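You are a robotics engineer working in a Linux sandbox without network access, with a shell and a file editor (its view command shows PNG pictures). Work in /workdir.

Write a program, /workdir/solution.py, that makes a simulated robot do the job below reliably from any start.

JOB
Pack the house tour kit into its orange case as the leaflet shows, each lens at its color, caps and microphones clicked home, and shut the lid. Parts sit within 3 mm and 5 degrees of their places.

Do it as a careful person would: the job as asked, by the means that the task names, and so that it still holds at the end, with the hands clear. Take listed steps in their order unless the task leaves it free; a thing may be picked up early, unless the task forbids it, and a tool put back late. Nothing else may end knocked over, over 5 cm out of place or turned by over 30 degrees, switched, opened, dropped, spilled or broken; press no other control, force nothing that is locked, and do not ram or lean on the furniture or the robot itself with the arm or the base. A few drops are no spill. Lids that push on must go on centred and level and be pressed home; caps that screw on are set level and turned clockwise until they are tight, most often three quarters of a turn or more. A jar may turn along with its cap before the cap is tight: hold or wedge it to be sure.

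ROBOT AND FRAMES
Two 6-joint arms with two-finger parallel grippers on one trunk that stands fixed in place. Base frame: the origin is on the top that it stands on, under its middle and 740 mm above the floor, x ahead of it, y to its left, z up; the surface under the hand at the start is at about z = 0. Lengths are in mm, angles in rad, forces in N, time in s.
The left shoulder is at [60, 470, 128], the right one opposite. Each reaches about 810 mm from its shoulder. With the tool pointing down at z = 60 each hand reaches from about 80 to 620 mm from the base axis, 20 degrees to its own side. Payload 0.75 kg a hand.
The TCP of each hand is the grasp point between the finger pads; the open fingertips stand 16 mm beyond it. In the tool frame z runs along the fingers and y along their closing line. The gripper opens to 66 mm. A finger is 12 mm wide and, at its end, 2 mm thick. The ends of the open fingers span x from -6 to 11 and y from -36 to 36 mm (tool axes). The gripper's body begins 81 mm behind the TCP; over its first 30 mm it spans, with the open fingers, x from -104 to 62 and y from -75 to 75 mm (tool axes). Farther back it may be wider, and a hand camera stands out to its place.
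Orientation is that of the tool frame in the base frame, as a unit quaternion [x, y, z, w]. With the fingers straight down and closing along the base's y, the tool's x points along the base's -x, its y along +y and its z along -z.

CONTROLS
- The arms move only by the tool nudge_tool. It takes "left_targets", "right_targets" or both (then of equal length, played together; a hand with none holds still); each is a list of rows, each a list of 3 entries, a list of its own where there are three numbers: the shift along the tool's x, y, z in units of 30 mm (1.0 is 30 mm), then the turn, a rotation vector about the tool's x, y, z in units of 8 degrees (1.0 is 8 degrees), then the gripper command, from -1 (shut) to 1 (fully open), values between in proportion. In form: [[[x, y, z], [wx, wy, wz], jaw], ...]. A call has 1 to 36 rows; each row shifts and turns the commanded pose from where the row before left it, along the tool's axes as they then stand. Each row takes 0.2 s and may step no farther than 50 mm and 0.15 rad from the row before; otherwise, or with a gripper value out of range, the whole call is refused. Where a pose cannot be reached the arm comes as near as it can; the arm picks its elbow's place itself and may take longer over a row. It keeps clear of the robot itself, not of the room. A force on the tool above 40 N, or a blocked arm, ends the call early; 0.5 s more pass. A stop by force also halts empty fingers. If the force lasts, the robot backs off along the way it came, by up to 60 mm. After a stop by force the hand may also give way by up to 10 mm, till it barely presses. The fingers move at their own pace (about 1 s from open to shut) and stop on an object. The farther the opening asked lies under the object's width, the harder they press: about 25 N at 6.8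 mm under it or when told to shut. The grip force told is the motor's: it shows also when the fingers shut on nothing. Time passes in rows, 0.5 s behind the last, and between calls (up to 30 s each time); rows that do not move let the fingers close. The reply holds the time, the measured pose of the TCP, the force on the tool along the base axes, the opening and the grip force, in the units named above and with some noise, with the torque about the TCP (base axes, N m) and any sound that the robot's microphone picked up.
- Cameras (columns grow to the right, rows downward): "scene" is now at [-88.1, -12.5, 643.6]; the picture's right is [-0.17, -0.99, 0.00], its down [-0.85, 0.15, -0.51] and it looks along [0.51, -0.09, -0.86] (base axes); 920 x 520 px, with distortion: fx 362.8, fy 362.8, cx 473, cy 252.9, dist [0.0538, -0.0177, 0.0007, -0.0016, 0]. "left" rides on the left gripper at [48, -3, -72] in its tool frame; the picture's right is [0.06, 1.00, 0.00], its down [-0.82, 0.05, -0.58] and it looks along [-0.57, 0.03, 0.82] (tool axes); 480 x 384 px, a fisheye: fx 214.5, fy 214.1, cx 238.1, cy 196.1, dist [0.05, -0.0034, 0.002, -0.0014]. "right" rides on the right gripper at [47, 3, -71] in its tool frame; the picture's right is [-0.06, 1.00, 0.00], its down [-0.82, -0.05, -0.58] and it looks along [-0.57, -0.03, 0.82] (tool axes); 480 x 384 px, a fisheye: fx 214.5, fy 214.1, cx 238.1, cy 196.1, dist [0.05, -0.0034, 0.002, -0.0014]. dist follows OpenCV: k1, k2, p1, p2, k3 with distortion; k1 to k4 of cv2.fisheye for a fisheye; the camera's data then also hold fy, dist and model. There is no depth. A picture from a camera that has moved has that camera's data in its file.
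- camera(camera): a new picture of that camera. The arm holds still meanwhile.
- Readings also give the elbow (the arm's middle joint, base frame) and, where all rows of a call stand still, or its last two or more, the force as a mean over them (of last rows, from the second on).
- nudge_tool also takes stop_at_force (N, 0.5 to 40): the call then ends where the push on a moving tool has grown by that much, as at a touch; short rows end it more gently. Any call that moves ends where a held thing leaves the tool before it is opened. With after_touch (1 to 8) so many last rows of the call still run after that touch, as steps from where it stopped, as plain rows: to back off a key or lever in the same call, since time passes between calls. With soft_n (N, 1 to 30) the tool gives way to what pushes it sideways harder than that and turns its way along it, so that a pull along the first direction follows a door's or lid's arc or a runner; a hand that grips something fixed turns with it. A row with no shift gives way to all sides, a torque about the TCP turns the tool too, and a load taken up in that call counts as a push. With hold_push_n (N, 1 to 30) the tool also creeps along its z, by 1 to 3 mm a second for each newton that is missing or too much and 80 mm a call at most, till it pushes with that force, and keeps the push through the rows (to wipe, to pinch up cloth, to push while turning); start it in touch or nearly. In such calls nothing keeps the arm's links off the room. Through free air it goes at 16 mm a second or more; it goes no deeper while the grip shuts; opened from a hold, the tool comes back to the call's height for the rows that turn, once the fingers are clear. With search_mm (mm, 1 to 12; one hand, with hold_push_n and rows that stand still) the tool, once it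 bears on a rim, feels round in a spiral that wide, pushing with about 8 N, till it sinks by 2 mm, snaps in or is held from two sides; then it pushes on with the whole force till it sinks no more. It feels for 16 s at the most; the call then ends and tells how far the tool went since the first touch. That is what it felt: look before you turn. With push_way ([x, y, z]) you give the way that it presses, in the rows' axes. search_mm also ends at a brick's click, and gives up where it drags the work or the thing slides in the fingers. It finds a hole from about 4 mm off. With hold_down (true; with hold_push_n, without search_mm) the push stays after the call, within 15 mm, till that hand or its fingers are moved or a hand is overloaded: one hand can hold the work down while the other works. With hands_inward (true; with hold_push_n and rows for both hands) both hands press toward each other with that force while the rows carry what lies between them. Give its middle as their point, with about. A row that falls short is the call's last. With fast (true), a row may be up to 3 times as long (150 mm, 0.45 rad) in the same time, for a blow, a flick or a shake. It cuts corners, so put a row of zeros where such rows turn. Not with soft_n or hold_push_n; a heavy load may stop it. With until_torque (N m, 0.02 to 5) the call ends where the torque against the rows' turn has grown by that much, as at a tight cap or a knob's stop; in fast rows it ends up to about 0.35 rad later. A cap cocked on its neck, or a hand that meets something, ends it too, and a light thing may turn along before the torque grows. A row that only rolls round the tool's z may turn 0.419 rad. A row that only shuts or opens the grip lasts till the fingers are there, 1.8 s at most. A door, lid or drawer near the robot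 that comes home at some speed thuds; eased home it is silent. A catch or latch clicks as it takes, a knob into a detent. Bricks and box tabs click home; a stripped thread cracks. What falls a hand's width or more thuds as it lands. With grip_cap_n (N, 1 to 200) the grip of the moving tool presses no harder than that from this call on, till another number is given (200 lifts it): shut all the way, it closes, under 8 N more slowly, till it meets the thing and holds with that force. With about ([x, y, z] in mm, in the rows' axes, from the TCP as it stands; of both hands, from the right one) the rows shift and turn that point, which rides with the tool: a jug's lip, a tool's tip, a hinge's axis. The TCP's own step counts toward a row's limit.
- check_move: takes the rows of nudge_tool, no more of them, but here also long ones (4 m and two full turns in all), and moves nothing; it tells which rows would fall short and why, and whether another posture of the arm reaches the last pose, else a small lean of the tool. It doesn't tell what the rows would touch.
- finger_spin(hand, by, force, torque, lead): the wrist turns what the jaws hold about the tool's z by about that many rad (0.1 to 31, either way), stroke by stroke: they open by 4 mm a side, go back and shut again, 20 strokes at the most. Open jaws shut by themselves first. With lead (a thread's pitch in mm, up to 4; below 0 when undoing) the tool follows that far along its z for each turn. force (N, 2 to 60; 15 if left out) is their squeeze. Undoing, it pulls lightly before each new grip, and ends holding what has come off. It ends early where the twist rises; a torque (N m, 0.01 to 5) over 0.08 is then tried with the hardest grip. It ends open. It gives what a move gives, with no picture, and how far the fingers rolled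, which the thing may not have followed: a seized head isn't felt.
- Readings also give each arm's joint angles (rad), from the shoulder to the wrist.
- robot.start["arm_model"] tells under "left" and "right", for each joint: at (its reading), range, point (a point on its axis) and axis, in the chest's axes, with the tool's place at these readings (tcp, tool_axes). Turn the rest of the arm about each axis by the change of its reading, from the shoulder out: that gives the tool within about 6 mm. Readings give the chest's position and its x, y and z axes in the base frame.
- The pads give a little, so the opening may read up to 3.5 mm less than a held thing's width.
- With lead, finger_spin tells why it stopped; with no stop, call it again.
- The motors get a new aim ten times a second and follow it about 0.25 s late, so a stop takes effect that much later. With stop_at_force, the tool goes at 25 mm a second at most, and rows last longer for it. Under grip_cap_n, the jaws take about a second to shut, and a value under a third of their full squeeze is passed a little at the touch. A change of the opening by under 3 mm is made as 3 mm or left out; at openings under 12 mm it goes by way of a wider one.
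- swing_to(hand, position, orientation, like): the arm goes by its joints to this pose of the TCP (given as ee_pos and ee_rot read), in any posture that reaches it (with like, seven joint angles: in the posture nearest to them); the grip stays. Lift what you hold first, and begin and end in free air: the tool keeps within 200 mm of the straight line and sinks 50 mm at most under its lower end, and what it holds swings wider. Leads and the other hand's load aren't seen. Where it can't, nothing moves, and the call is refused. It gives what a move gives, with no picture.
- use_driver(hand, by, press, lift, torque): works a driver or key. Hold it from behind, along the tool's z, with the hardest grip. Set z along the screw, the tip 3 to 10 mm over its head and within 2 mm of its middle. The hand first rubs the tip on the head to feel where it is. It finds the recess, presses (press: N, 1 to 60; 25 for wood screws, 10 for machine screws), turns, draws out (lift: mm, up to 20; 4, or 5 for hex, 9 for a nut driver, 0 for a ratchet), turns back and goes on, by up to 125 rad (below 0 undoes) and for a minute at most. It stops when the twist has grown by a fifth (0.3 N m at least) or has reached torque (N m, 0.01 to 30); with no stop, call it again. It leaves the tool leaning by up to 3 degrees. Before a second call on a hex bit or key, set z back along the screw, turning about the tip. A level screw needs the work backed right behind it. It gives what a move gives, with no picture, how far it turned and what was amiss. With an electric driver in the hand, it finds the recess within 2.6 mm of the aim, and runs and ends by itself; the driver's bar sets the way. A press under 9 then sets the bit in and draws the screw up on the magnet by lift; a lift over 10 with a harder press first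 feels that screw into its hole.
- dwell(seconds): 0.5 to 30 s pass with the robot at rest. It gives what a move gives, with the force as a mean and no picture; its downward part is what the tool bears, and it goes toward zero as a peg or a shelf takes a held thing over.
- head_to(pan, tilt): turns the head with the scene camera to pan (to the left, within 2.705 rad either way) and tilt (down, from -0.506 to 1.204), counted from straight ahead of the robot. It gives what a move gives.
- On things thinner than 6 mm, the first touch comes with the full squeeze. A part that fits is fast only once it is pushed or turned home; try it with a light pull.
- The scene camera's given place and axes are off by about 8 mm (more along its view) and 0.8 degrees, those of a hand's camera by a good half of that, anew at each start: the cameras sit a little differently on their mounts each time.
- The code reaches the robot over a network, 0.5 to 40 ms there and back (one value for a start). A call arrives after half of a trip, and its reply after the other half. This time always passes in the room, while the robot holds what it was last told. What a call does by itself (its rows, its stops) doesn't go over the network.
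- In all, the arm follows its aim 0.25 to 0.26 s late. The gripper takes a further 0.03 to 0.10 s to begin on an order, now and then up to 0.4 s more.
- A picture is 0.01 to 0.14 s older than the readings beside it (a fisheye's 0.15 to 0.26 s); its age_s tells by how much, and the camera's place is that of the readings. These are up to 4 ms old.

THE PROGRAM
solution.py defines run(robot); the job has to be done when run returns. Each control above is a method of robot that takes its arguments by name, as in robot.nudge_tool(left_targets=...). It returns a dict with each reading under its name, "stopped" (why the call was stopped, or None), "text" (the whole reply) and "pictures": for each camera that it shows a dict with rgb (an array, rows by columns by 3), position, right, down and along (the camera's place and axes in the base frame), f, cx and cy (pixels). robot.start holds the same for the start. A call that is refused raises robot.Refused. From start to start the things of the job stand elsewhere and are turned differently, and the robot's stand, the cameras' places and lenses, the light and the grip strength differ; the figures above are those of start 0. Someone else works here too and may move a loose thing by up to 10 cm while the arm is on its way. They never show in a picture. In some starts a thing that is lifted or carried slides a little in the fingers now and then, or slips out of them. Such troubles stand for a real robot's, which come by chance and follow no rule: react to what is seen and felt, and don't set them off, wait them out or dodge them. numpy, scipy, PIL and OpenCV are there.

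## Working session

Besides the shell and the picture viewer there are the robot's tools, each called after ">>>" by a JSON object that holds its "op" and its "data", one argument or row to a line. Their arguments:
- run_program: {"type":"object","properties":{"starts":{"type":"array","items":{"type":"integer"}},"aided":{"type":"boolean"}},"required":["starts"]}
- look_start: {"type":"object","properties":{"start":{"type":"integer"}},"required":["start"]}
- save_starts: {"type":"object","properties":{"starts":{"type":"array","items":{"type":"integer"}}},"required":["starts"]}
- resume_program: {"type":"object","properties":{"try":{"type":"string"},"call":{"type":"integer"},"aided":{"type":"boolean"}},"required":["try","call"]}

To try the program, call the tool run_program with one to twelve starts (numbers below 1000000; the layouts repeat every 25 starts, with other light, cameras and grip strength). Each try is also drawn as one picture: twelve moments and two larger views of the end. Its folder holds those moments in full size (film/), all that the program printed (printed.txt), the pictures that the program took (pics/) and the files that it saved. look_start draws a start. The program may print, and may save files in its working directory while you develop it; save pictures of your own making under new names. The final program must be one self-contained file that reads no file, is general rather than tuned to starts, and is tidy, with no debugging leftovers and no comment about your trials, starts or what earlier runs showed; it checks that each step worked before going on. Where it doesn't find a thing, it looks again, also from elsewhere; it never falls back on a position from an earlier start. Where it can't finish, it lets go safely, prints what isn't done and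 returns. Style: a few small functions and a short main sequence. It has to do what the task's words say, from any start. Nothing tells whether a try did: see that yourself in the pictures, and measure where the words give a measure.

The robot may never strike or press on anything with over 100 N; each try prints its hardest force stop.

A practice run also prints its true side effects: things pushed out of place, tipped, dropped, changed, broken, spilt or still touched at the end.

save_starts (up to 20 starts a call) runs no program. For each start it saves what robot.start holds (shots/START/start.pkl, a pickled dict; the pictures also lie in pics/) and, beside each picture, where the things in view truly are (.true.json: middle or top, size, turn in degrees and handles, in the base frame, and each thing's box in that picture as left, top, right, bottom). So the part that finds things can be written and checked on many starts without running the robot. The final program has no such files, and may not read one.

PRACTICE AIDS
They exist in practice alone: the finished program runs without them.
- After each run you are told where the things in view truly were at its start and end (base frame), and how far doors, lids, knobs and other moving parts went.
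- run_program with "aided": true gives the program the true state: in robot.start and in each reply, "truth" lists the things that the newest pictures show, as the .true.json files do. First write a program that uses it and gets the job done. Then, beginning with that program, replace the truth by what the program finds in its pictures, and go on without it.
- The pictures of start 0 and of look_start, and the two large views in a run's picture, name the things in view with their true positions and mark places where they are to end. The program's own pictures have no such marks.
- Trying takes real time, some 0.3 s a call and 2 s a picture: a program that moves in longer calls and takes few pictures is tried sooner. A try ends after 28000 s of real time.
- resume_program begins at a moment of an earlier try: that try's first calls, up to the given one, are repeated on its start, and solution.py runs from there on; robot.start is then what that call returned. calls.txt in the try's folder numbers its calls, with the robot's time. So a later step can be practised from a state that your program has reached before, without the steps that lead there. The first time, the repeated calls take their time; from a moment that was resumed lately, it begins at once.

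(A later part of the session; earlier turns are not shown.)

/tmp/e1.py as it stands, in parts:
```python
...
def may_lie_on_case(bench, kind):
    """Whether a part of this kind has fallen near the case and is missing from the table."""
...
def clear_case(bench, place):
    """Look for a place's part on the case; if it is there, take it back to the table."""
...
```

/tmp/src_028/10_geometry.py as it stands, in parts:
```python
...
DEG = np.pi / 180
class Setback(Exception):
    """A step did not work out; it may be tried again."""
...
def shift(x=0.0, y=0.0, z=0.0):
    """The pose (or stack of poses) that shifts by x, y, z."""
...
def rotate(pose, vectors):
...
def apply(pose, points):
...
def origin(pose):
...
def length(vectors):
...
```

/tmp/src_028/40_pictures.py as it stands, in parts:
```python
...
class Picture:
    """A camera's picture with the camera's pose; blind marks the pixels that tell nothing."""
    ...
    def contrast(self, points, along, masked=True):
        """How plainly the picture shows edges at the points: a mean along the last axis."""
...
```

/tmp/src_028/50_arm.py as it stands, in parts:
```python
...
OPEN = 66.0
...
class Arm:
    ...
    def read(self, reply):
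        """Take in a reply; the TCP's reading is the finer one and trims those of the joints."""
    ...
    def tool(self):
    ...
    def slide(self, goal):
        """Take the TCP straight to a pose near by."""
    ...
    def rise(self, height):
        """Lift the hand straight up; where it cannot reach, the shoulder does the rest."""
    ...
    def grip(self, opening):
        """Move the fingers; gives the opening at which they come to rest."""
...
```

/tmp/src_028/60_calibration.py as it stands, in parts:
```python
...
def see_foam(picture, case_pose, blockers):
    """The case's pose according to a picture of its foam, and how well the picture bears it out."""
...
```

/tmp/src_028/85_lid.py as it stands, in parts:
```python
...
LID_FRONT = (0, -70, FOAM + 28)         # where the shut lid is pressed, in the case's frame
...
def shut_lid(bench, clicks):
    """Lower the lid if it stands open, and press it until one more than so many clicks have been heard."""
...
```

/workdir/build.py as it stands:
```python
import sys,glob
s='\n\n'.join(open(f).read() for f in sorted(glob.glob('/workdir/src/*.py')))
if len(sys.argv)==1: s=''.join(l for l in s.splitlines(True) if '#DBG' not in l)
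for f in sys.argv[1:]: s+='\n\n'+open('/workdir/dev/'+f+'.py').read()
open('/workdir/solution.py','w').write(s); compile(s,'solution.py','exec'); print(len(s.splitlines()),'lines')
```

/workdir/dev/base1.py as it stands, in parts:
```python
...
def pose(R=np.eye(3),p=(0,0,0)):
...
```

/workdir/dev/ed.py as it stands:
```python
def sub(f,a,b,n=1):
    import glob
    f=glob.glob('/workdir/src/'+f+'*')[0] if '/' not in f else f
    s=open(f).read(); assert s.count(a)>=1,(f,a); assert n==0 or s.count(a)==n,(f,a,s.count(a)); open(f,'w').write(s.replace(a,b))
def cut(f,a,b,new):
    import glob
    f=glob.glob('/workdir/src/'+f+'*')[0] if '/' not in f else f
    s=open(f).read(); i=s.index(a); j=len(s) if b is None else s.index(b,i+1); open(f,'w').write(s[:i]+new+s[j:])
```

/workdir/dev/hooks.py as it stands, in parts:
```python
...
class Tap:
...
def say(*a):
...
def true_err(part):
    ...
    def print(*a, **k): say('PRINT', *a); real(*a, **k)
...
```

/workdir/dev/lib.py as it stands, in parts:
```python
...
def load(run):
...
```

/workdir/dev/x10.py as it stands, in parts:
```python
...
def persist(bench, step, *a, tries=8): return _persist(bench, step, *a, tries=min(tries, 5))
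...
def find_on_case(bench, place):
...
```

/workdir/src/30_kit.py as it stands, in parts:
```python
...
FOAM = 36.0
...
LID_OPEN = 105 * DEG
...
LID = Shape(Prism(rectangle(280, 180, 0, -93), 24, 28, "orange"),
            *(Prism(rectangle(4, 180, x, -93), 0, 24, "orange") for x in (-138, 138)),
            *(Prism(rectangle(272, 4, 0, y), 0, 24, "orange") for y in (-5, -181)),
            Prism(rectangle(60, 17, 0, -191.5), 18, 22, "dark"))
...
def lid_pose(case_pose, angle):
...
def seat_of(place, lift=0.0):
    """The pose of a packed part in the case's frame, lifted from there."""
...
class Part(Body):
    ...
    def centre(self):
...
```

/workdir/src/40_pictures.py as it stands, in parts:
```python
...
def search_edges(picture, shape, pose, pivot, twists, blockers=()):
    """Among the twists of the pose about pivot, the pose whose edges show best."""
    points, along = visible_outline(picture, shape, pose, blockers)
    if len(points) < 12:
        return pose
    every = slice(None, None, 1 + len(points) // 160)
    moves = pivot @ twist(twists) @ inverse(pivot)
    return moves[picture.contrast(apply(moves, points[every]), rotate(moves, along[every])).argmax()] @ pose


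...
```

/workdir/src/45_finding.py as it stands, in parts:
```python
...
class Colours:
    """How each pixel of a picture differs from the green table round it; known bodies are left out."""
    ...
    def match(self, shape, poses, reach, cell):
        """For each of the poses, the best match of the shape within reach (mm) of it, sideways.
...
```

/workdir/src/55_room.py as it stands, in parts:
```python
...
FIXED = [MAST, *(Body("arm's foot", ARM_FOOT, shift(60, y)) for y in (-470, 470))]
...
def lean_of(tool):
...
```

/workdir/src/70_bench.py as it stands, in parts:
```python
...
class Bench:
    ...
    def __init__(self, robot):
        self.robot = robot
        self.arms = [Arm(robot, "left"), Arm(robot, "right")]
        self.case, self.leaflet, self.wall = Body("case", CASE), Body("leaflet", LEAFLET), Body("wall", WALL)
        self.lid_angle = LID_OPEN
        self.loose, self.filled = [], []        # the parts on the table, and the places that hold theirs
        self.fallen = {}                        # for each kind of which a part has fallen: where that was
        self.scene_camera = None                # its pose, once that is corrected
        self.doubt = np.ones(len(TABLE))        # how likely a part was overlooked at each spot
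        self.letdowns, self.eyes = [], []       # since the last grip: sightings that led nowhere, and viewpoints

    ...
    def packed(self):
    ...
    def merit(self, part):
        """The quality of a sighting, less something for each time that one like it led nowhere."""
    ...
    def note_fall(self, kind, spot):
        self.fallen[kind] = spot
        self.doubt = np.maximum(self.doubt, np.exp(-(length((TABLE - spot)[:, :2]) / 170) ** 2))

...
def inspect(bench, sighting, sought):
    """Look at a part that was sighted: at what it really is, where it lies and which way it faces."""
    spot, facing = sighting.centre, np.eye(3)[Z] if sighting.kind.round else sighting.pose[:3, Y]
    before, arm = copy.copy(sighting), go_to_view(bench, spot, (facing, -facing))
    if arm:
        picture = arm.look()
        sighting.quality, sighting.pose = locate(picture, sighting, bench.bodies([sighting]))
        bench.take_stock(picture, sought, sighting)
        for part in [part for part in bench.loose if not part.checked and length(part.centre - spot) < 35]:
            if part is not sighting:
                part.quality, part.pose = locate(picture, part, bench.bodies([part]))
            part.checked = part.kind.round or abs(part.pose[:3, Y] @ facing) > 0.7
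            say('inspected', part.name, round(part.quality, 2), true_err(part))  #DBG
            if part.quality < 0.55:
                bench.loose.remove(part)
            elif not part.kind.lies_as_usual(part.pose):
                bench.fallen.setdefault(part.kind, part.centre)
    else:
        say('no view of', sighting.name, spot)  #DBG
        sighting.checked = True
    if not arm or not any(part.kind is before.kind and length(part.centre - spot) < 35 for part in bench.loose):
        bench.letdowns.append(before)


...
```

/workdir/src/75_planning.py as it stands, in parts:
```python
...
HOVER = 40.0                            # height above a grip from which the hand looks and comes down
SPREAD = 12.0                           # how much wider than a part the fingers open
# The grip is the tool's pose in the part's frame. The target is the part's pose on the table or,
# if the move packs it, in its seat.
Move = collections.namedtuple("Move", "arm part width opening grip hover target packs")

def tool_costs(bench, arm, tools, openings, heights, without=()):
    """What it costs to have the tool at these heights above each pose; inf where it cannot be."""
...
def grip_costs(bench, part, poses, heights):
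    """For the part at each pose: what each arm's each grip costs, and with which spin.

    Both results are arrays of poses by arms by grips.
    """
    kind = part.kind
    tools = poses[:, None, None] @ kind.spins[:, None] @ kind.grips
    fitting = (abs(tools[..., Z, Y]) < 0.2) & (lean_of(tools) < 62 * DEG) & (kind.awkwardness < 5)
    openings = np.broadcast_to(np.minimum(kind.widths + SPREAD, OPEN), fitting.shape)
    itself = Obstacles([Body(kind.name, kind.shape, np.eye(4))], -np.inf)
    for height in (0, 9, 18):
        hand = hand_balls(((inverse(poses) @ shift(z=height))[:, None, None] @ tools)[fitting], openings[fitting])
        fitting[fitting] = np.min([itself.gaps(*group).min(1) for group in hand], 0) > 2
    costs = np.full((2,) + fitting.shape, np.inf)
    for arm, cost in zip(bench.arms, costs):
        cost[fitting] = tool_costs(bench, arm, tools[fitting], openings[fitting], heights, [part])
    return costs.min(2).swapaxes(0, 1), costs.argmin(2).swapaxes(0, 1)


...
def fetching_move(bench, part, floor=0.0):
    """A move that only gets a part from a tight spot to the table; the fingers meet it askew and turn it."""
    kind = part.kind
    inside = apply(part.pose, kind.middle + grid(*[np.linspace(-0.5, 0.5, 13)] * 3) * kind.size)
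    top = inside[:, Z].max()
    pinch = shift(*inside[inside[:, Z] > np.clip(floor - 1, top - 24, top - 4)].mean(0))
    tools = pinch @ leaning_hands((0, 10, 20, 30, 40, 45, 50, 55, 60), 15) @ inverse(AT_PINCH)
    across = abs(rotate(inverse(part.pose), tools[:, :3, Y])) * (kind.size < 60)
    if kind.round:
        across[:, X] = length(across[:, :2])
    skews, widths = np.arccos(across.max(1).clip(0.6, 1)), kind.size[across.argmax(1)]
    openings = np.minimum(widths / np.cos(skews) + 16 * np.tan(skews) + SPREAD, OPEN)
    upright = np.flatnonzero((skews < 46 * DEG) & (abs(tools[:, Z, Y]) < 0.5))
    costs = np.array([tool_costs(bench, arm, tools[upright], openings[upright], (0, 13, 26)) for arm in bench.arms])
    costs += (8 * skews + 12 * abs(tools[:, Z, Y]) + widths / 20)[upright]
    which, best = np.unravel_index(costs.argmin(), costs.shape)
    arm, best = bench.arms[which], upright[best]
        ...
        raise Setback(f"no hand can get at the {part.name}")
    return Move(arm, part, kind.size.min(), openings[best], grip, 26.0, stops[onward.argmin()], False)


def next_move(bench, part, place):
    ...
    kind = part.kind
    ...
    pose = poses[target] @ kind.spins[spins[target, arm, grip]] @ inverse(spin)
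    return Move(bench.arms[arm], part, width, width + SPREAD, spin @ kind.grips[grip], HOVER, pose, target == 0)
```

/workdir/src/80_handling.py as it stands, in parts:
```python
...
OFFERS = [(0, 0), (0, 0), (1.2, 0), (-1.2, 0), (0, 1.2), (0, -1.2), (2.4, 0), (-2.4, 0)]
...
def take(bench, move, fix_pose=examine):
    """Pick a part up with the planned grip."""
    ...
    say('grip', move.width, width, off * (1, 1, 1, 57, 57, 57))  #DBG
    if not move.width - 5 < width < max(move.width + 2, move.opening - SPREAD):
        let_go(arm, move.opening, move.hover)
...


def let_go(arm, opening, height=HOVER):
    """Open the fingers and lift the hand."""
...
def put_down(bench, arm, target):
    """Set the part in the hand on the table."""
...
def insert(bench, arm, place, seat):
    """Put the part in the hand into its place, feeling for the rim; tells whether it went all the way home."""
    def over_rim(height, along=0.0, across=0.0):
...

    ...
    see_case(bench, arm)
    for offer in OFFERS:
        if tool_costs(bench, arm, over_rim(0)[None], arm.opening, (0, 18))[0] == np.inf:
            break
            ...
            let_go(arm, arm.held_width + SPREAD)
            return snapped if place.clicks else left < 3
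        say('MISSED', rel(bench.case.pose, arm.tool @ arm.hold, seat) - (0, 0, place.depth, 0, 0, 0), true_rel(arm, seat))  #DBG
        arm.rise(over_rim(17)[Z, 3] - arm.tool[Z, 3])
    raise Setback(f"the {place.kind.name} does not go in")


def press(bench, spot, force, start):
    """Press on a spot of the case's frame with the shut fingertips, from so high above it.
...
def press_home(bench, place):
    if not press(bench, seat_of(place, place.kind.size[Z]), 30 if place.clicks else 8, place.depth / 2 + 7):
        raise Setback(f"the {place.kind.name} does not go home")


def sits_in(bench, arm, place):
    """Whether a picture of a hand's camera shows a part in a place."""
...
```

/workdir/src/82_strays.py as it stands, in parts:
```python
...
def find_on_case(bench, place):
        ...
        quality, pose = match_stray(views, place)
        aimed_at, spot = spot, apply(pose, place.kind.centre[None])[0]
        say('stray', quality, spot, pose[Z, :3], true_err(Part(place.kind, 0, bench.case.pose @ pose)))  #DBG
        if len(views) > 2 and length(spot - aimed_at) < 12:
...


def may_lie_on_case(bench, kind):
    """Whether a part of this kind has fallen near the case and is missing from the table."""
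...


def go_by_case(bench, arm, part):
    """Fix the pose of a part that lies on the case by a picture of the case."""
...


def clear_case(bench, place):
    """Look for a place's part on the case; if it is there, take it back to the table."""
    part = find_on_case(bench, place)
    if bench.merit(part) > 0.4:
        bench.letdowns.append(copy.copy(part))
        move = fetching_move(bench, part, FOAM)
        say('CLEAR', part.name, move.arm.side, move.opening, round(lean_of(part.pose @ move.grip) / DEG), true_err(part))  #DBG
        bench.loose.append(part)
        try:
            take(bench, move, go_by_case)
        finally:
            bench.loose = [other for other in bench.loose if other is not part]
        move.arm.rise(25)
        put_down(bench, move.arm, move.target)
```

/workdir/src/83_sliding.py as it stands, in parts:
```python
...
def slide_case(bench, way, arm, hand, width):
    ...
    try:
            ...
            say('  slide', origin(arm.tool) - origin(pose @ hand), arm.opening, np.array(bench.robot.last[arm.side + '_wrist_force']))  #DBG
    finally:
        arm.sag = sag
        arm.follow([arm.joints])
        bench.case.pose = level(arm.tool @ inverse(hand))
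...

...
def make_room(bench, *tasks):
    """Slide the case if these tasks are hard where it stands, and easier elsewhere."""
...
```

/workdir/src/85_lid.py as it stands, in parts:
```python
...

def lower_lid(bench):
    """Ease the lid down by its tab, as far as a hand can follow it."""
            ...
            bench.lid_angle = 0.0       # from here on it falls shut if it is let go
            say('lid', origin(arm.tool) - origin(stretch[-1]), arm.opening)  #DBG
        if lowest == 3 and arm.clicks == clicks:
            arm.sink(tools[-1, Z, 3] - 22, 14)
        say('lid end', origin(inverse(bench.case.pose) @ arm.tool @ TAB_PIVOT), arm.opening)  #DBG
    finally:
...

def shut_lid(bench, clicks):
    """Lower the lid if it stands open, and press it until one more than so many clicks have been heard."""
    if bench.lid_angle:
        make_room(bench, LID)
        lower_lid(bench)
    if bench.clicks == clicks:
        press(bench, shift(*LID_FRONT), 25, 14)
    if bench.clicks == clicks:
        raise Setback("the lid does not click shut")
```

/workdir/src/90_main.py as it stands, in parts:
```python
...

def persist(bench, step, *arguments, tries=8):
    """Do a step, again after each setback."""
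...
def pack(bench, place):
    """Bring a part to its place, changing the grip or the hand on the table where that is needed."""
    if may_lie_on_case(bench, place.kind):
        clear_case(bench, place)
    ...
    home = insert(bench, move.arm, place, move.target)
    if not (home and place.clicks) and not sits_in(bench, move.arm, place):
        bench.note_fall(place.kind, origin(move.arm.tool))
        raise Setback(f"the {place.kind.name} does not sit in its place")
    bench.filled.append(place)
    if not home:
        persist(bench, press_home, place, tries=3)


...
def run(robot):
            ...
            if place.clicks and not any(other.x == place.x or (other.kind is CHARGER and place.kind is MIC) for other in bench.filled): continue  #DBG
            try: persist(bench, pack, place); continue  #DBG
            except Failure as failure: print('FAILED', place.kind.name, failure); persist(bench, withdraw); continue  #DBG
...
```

```bash
cd /workdir && cp -r src /tmp/src_029 && cat > /tmp/e.py <<'E'
exec(open('/workdir/dev/ed.py').read())
# memory
sub('75','''    kind = part.kind
    tools = poses[:, None, None] @ kind.spins[:, None] @ kind.grips
''','''    kind = part.kind
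    if len(poses) * len(kind.spins) * len(kind.grips) > 100_000:
        halves = [grip_costs(bench, part, half, heights) for half in np.array_split(poses, 2)]
        return [np.vstack(results) for results in zip(*halves)]
    tools = poses[:, None, None] @ kind.spins[:, None] @ kind.grips
''')
sub('40','''    return moves[picture.contrast(apply(moves, points[every]), rotate(moves, along[every])).argmax()] @ pose
''','''    contrasts = [picture.contrast(apply(some, points[every]), rotate(some, along[every]))
                 for some in np.array_split(moves, 1 + len(moves) // 2000)]
    return moves[np.concatenate(contrasts).argmax()] @ pose
''')
# grip widths
sub('75','''# The grip is the tool's pose in the part's frame. The target is the part's pose on the table or,
# if the move packs it, in its seat.
Move = collections.namedtuple("Move", "arm part width opening grip hover target packs")''',
'''# The fingers shut from their opening to between width and widest. The grip is the tool's pose in the
# part's frame. The target is the part's pose on the table or, if the move packs it, in its seat.
Move = collections.namedtuple("Move", "arm part width widest opening grip hover target packs")''')
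sub('75','''    return Move(arm, part, kind.size.min(), openings[best], grip, 26.0, stops[onward.argmin()], False)''',
'''    return Move(arm, part, kind.size.min(), openings[best] - 2, openings[best], grip, 26.0, stops[onward.argmin()], False)''')
sub('75','''    return Move(bench.arms[arm], part, width, width + SPREAD, spin @ kind.grips[grip], HOVER, pose, target == 0)''',
'''    return Move(bench.arms[arm], part, width, 1.06 * width + 1, width + SPREAD, spin @ kind.grips[grip], HOVER,
                pose, target == 0)''')
sub('80','''move.width - 5 < width < max(move.width + 2, move.opening - SPREAD):''','''move.width - 5 < width < move.widest:''')
sub('75','''    costs = np.array([tool_costs(bench, arm, tools[upright], openings[upright], (0, 13, 26)) for arm in bench.arms])
''','''    costs = np.array([np.maximum(tool_costs(bench, arm, tools[upright], openings[upright], (0, 13, 26)),
                                 tool_costs(bench, arm, tools[upright], 0, (0,), [part])) for arm in bench.arms])
''')
# falls
sub('70','''        self.fallen = {}                        # for each kind of which a part has fallen: where that was
''','''        self.fallen = []                        # the kinds of which a part may lie any way up
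        self.strays = set()                     # the kinds of which a part may lie on the case
''')
sub('70','''        self.fallen[kind] = spot
''','''        self.fallen.append(kind)
        if length((spot - origin(self.case.pose))[:2]) < 260:
            self.strays.add(kind)
''')
sub('70','''bench.fallen.setdefault(part.kind, part.centre)''','''bench.fallen.append(part.kind)''')
cut('82','def may_lie_on_case','def go_by_case','''def is_missing(bench, kind):
    """Whether a close look finds fewer parts of a kind on the table than are still to be packed."""
    for part in [part for part in bench.loose if part.kind is kind and not part.checked]:
        if part in bench.loose:
            inspect(bench, part, kind)
    found = sum(part.kind is kind and part.checked for part in bench.loose)
    return found < sum(place.kind is kind for place in bench.empty)


''')
cut('82','def clear_case',None,'''def clear_case(bench, place):
    """After a fall near the case: if the place's part lies on it, take it back to the table."""
    if not is_missing(bench, place.kind):
        bench.strays.remove(place.kind)
    elif bench.merit(part := find_on_case(bench, place)) > 0.4:
        bench.letdowns.append(copy.copy(part))
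        move = fetching_move(bench, part, FOAM)
        say('CLEAR', part.name, move.arm.side, move.opening, round(lean_of(part.pose @ move.grip) / DEG), true_err(part))  #DBG
        bench.loose.append(part)
        try:
            take(bench, move, go_by_case)
        finally:
            bench.loose = [other for other in bench.loose if other is not part]
        move.arm.rise(25)
        put_down(bench, move.arm, move.target)
        bench.strays.remove(place.kind)
''')
sub('82','''        aimed_at, spot = spot, apply(pose, place.kind.centre[None])[0]
''','''        aimed_at, spot = spot, np.maximum(apply(pose, place.kind.centre[None])[0], (-np.inf, -np.inf, FOAM))
''')
sub('90','''    if may_lie_on_case(bench, place.kind):''','''    if place.kind in bench.strays:''')
sub('90','''    if not (home and place.clicks) and not sits_in(bench, move.arm, place):
        bench.note_fall(place.kind, origin(move.arm.tool))
        raise Setback(f"the {place.kind.name} does not sit in its place")
    bench.filled.append(place)
    if not home:
        persist(bench, press_home, place, tries=3)
''','''    if (home and place.clicks) or sits_in(bench, move.arm, place):
        bench.filled.append(place)
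        if home or persist(bench, press_home, place, tries=3):
            return
        bench.filled.remove(place)
    bench.note_fall(place.kind, origin(bench.case.pose @ seat_of(place)))
    raise Setback(f"the {place.kind.name} does not sit in its place")
''')
sub('80','''    if not press(bench, seat_of(place, place.kind.size[Z]), 30 if place.clicks else 8, place.depth / 2 + 7):
        raise Setback(f"the {place.kind.name} does not go home")
''','''    """Press a part down into its place; tells whether it went home."""
    top = seat_of(place, place.kind.size[Z])
    return any(press(bench, top, force, place.depth / 2 + 7) for force in ((30, 30) if place.clicks else (8, 14)))
''')
sub('80','''    for offer in OFFERS:
''','''    for misses, offer in enumerate(OFFERS):
''')
sub('80','''            return snapped if place.clicks else left < 3
''','''            return snapped if place.clicks else left < 3 and not misses
''')
sub('80','''        arm.rise(over_rim(17)[Z, 3] - arm.tool[Z, 3])
''','''        tipped = arm.tool[Z, 3] < over_rim(-7)[Z, 3]        # half in: it has turned in the fingers
        arm.rise(over_rim(17)[Z, 3] - arm.tool[Z, 3])
        if tipped:
            break
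''')
sub('80','tells whether it went all the way home.','tells whether it is surely home.')
sub('90','''def persist(bench, step, *arguments, tries=8):''','''def persist(bench, step, *arguments, tries=3):''')
sub('90',''', tries=3)''',''')''',0)
sub('90','''def persist(bench, step, *arguments):''','''def persist(bench, step, *arguments, tries=3):''')
sub('90','''persist(bench, pack, place)''','''persist(bench, pack, place, tries=14)''',0)
# lid
sub('85','''def lower_lid(bench):''','''def leave_tab(bench, arm):
    """Open the fingers and draw them off the tab's free end, where they cannot lift the lid again."""
    arm.grip(OPEN)
    clear = shift(*-16 * bench.case.pose[:3, Y]) @ arm.tool
    if np.isfinite(tool_costs(bench, arm, clear[None], OPEN, (0, 30))[0]):
        arm.slide(clear)
    arm.rise(30)


def lower_lid(bench):''')
sub('85','''    finally:
        let_go(arm, OPEN, 30)
''','''    finally:
        leave_tab(bench, arm)
''')
sub('85','''            say('lid', origin(arm.tool) - origin(stretch[-1]), arm.opening)  #DBG
''','''            say('lid', origin(arm.tool) - origin(stretch[-1]), arm.opening)  #DBG
            if arm.opening < 50:
                raise Setback("the lid's tab has slipped out")
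''')
cut('85','def shut_lid',None,'''def shut_lid(bench, clicks):
    """Lower the lid if it stands open and press it down; one more than so many clicks must have been heard."""
    if bench.lid_angle:
        make_room(bench, LID)
        lower_lid(bench)
    if not press(bench, shift(*LID_FRONT), 25, 14) or bench.clicks == clicks:
        raise Setback("the lid does not click shut")
''')
E
python3 /tmp/e.py && python3 build.py hooks && cat dev/all.py dev/lib.py dev/d1.py | head -120
```

```text
2311 lines
exec(open('/workdir/dev/lib.py').read()); exec(open('/workdir/dev/hooks.py').read())
LAY=pickle.load(open('/workdir/dev/layouts.pkl','rb'))
LF=pickle.load(open('/workdir/dev/leaflets.pkl','rb')) if os.path.exists('/workdir/dev/leaflets.pkl') else {}
class R: pass
def bench_of(n):
    r=R(); r.start=pickle.load(open(f'/workdir/shots/{n}/start.pkl','rb')); b=Bench(r); from_truth(b,list(LAY[n%25].values()))
    if n%25 in LF: b.wall.pose=shift(12)@LF[n%25][1]
    if n%25 in LF and not any(t['name']=='leaflet' for t in LAY[n%25].values()): b.leaflet.pose=LF[n%25][0]
    return b
COL=dict(table=(0,90,0),dark=(110,110,110),white=(255,255,255),yellow=(255,255,0),teal=(0,180,180),blue=(50,80,255),green=(80,255,80),red=(255,0,0),cyan=(255,0,255),orange=(255,128,0))
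def cmap(c): 
    L=np.array([c.like[k] for k in COL]); return np.array(list(COL.values()))[L.argmax(0)]*L.max(0)[...,None]*(.4+.6*c.open[...,None])
def start_picture(n):
    b=bench_of(n); p=Picture(b.robot.start['pictures']['scene'])
    for a in b.arms:
        u,f,t=arm_frames(a.sign,a.joints)
        for T,B in ((u,np.vstack([UPPER_ARM,[(0,0,60,50),(0,0,120,50),(60,0,300,55)]])),(f,FOREARM),(t,HAND),(t@shift(y=33),FINGER),(t@shift(y=-33),FINGER*(1,-1,1,1))):
            for c,r in zip(apply(T,B[:,:3]),B[:,3]):
                if dot(c-p.eye,p.pose[:3,2])>60: cv2.circle(p.blind,tuple(p.project(c).astype(int).tolist()),int((r+10)*p.focus[0]/dot(c-p.eye,p.pose[:3,2])*1.15),1,-1)
    return b,p
yaw=lambda T:np.arctan2(T[1,0],T[0,0])/DEG
wrap=lambda a,m=360:(a+m/2)%m-m/2
Arm.look=_look; Arm.send=_send
import pickle,glob,sys,time,json,os
exec(''.join(open(f).read()+'\n\n' for f in sorted(glob.glob('/workdir/src/*.py'))))
np.set_printoptions(precision=2,suppress=True,linewidth=200)
def overlay(pic,sets,s=2,crop=None,gamma=1,rot=True):
    im=cv2.resize((255*(np.clip(pic.rgb,0,255)/255)**gamma).astype(np.uint8),None,fx=s,fy=s,interpolation=cv2.INTER_CUBIC)
    for P,col in zip(sets,[(0,255,255),(255,0,255),(255,255,0),(255,0,0),(0,0,255)]*9):
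        if len(P):
            for p in (pic.project(P)+.5)*s-.5:
                if abs(p).max()<1e4: cv2.circle(im,(int(p[0]*16),int(p[1]*16)),9,col,-1,cv2.LINE_AA,4)
    if crop is not None:
        c,r=crop; c=(pic.project(np.array(c,float))*s).astype(int); r=int(r*s); im=cv2.copyMakeBorder(im,2*r,2*r,2*r,2*r,0); c=np.clip(c,-r,np.array(im.shape[1::-1])-3*r); im=im[c[1]+r:c[1]+3*r,c[0]+r:c[0]+3*r]
    return im[::-1,::-1] if pic.fisheye and rot else im
def show(ims,cols=3,out='/workdir/v/a.png'):
    h=max(i.shape[0] for i in ims); w=max(i.shape[1] for i in ims); W=np.zeros((h*((len(ims)+cols-1)//cols),w*cols,3),np.uint8)
    for k,i in enumerate(ims):
        if i.ndim==2: i=np.dstack([i]*3)
        W[k//cols*h:k//cols*h+i.shape[0],k%cols*w:k%cols*w+i.shape[1]]=np.clip(i,0,255)
    cv2.imwrite(out,W[...,::-1])
from PIL import Image
def load(run):
    run=glob.glob(f'/workdir/runs/{run}*')[0]; L=pickle.load(open(run+'/log.pkl','rb'))
    for l in L: l['run']=run
    return [l for l in L if l['kind']!='pic' or 'png' in l or os.path.exists(f"{run}/pics/{l['n']:03d}_{l['side']}.png")]
class _R:
    def camera(s,camera): return {'pictures':{camera:s.c}}
def arm_of(l):
    a=Arm.__new__(Arm); a.robot=_R(); a.side=l['side']; a.sign=1 if a.side=='right' else -1
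    for k in ('readings','offsets','mount','opening'): setattr(a,k,l[k])
    a.robot.c=dict(l['shot'],rgb=cv2.imdecode(l['png'],1) if 'png' in l else np.array(Image.open(f"{l['run']}/pics/{l['n']:03d}_{l['side']}.png").convert('RGB'))); return a
def pic_of(l): return arm_of(l).look()
# drops.py: list of drop cases with pictures
__name__='x'
exec(open('/workdir/dev/f1.py').read())
def drops():
    out=[]
    for run in sorted(glob.glob('/workdir/runs/027*')):
        r=os.path.basename(run); L=load(r); prev=[]
        for i,l in enumerate(L):
            if l['kind']=='drop':
                nxt=[x['n'] for x in L[i+1:] if x['kind']=='drop'][:1]+[1e9]
                pics=[x for x in L[i:] if x['kind']=='pic' and x['tag']=='look_at' and x['n']<l['n']+14][:2]
                scenes=[x for x in L[:i] if x['kind']=='scene']
                out.append(dict(l,run=r,pics=pics,scenes=scenes,prev=list(prev))); prev.append(l)
    return out
```

```bash
cd /workdir && grep -h PRESSED runs/02[5-9]*/say.txt | awk '{printf "%s/%s ", $3, substr($4,1,1)}'; echo; cat > dev/lidsee.py <<'E'
exec(open('/workdir/dev/all.py').read())
for r in ('029_start227','029_start232','029_start238','029_start243','028_start200','028_start209'):
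    L=load(r); pics=[l for l in L if l['kind']=='pic']; S=[l for l in L if l['kind']=='scene']; out=[]
    for s in S[-4:]:
        st=[p for p in pics if p['n']<s['n']]
        if not st: continue
        st=st[-1]['state']; p=Picture(dict(s['shot'],rgb=cv2.imdecode(s['png'],1)),st['scene']); c=Colours(p,FIXED)
        out.append((s['n'],[round(float(c.match(LID,lid_pose(st['case'],a)[None],12,4)[0].quality),2) for a in (0,LID_OPEN)],round(float(see_foam(p,st['case'],[])[1]),2)))
    print(r,out)
E
OMP_NUM_THREADS=1 python3 dev/lidsee.py
```

```text
0.82/F 0.9/T 0.18/F 4.0/F 0.76/F 0.27/F 0.72/F 16.27/F 17.84/F 17.4/F 2.25/T 0.54/F 0.07/T 2.52/F 2.63/F 3.16/F 3.05/F 0.9/T 0.96/F -8.13/F 10.96/F 10.51/F 10.9/F 10.85/F 
029_start227 [(1366, [0.53, 0.96], 0.65), (1528, [0.87, 0.36], 0.27), (1535, [0.87, 0.36], 0.27), (1542, [0.87, 0.36], 0.27)]
029_start232 [(913, [0.56, 0.92], 0.58), (1112, [0.91, 0.42], 0.33), (1129, [0.91, 0.42], 0.33), (1148, [0.91, 0.42], 0.33)]
029_start238 [(1694, [0.53, 0.93], 0.74), (1744, [0.78, 0.34], 0.44), (1749, [0.78, 0.34], 0.45), (1754, [0.78, 0.34], 0.33)]
029_start243 [(1023, [0.52, 0.93], 0.63), (1166, [0.9, 0.33], 0.33), (1181, [0.9, 0.33], 0.34), (1196, [0.9, 0.33], 0.33)]
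028_start200 []
028_start209 [(420, [0.51, 0.94], 0.8), (440, [0.51, 0.94], 0.8), (441, [0.51, 0.94], 0.8), (737, [0.52, 0.94], 0.61)]
```

```bash
cd /workdir && for f in runs/02[5-9]*/say.txt; do grep -B14 PRESSED $f | grep "PRESSED\|SITS\|BOTTOM" | sed "s|^|${f:5:12} |"; done | cut -c1-130 | sed 's/  */ /g'; for f in runs/02[5-9]*/say.txt; do awk -v f=${f:5:12} '/MOVE/{k=$3} /PRESSED/{print f,k,$3,$4}' $f; done | paste -s -d';'
```

```text
025_start126 [324] BOTTOM 4.0 False T -0.9 0.7 z0.0 yaw 0 tilt 0
025_start126 [327] SITS 0.94 [-1.8 0.3 -1.1] T -0.9 0.7 z0.0 yaw 0 tilt 0
025_start126 [340] PRESSED 0.82 False
025_start140 [728] BOTTOM -0.2 False T -0.6 2.1 z1.0 yaw -180 tilt 0
025_start140 [731] SITS 0.77 [-1. -0.4 3. ] T -0.9 1.1 z1.0 yaw -179 tilt 0
025_start140 [741] PRESSED 0.9 True
025_start144 [140] BOTTOM 3.4 False T -0.2 1.2 z0.0 yaw 0 tilt 0
025_start144 [143] SITS 0.71 [0.1 1.5 0.7] T -0.2 1.2 z0.0 yaw 0 tilt 0
025_start144 [155] PRESSED 0.18 False
025_start144 [694] BOTTOM 3.8 False T -0.2 -0.3 z0.0 yaw 0 tilt 0
025_start144 [697] SITS 0.97 [0.4 0.2 0.5] T -0.2 -0.3 z0.0 yaw 0 tilt 0
025_start144 [708] PRESSED 4.0 False
027_start166 [68] BOTTOM 9.1 False T -0.3 -0.3 z0.0 yaw 0 tilt 0
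027_start166 [71] SITS 0.97 [-1.6 0.3 -2.3] T -0.3 -0.3 z0.0 yaw 0 tilt 0
027_start166 [82] PRESSED 0.76 False
027_start174 [65] BOTTOM 4.3 False T 0.5 -0.3 z0.0 yaw 0 tilt 0
027_start174 [68] SITS 0.89 [0. 0.3 0.7] T 0.5 -0.3 z0.0 yaw 0 tilt 0
027_start174 [78] PRESSED 0.27 False
028_start204 [254] BOTTOM 3.0 False T -0.9 2.0 z0.0 yaw -1 tilt 0
028_start204 [257] SITS 1.0 [-0.6 0.6 -0.1] T -0.9 2.0 z0.0 yaw -1 tilt 0
028_start204 [270] PRESSED 0.72 False
029_start227 [250] BOTTOM 5.2 False T 1.3 1.0 z-1.0 yaw 0 tilt 27
029_start227 [253] SITS 0.62 [ 2.8 -0.2 6.1] T 1.3 1.0 z-1.0 yaw 0 tilt 27
029_start227 [260] PRESSED 16.27 False
029_start227 [273] PRESSED 17.84 False
029_start227 [285] PRESSED 17.4 False
029_start227 [1202] BOTTOM -2.5 False T -1.1 0.3 z1.0 yaw 0 tilt 1
029_start227 [1205] SITS 0.85 [-0.5 -0.4 1.3] T 0.2 -0.3 z1.0 yaw 0 tilt 0
029_start227 [1216] PRESSED 2.25 True
029_start232 [287] BOTTOM 7.4 False T -0.9 1.8 z0.0 yaw 0 tilt 3
029_start232 [290] SITS 0.94 [-1. 0.5 -0.3] T -0.9 1.8 z0.0 yaw 0 tilt 0
029_start232 [301] PRESSED 0.54 False
029_start232 [1058] BOTTOM -1.3 False T -0.3 0.2 z1.0 yaw 0 tilt 1
029_start232 [1061] SITS 0.97 [1.1 0.5 2.7] T -0.3 0.2 z1.0 yaw -1 tilt 0
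029_start232 [1071] PRESSED 0.07 True
029_start232 [1107] PRESSED 2.52 False
029_start232 [1124] PRESSED 2.63 False
029_start232 [1143] PRESSED 3.16 False
029_start232 [1159] PRESSED 3.05 False
029_start238 [1584] BOTTOM -1.9 False T -1.3 0.9 z1.0 yaw 0 tilt 1
029_start238 [1587] SITS 0.95 [0.5 0.4 1.6] T -1.3 0.9 z1.0 yaw 0 tilt 0
029_start238 [1598] PRESSED 0.9 True
029_start243 [213] BOTTOM 4.2 False T -0.6 -0.1 z0.0 yaw 0 tilt 0
029_start243 [216] SITS 0.78 [-1. -0.1 -1.2] T -0.6 -0.1 z0.0 yaw 0 tilt 0
029_start243 [227] PRESSED 0.96 False
029_start243 [856] PRESSED -8.13 False
029_start243 [1161] PRESSED 10.96 False
029_start243 [1176] PRESSED 10.51 False
029_start243 [1191] PRESSED 10.9 False
029_start243 [1211] PRESSED 10.85 False
025_start126 battery 0.82 False;025_start140 microphone 0.9 True;025_start144 camera 0.18 False;025_start144 charger 4.0 False;027_start166 battery 0.76 False;027_start174 charger 0.27 False;028_start204 battery 0.72 False;029_start227 light 16.27 False;029_start227 light 17.84 False;029_start227 light 17.4 False;029_start227 microphone 2.25 True;029_start232 battery 0.54 False;029_start232 microphone 0.07 True;029_start232 microphone 2.52 False;029_start232 microphone 2.63 False;029_start232 microphone 3.16 False;029_start232 microphone 3.05 False;029_start238 microphone 0.9 True;029_start243 light 0.96 False;029_start243 cap -8.13 False;029_start243 microphone 10.96 False;029_start243 microphone 10.51 False;029_start243 microphone 10.9 False;029_start243 microphone 10.85 False
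```

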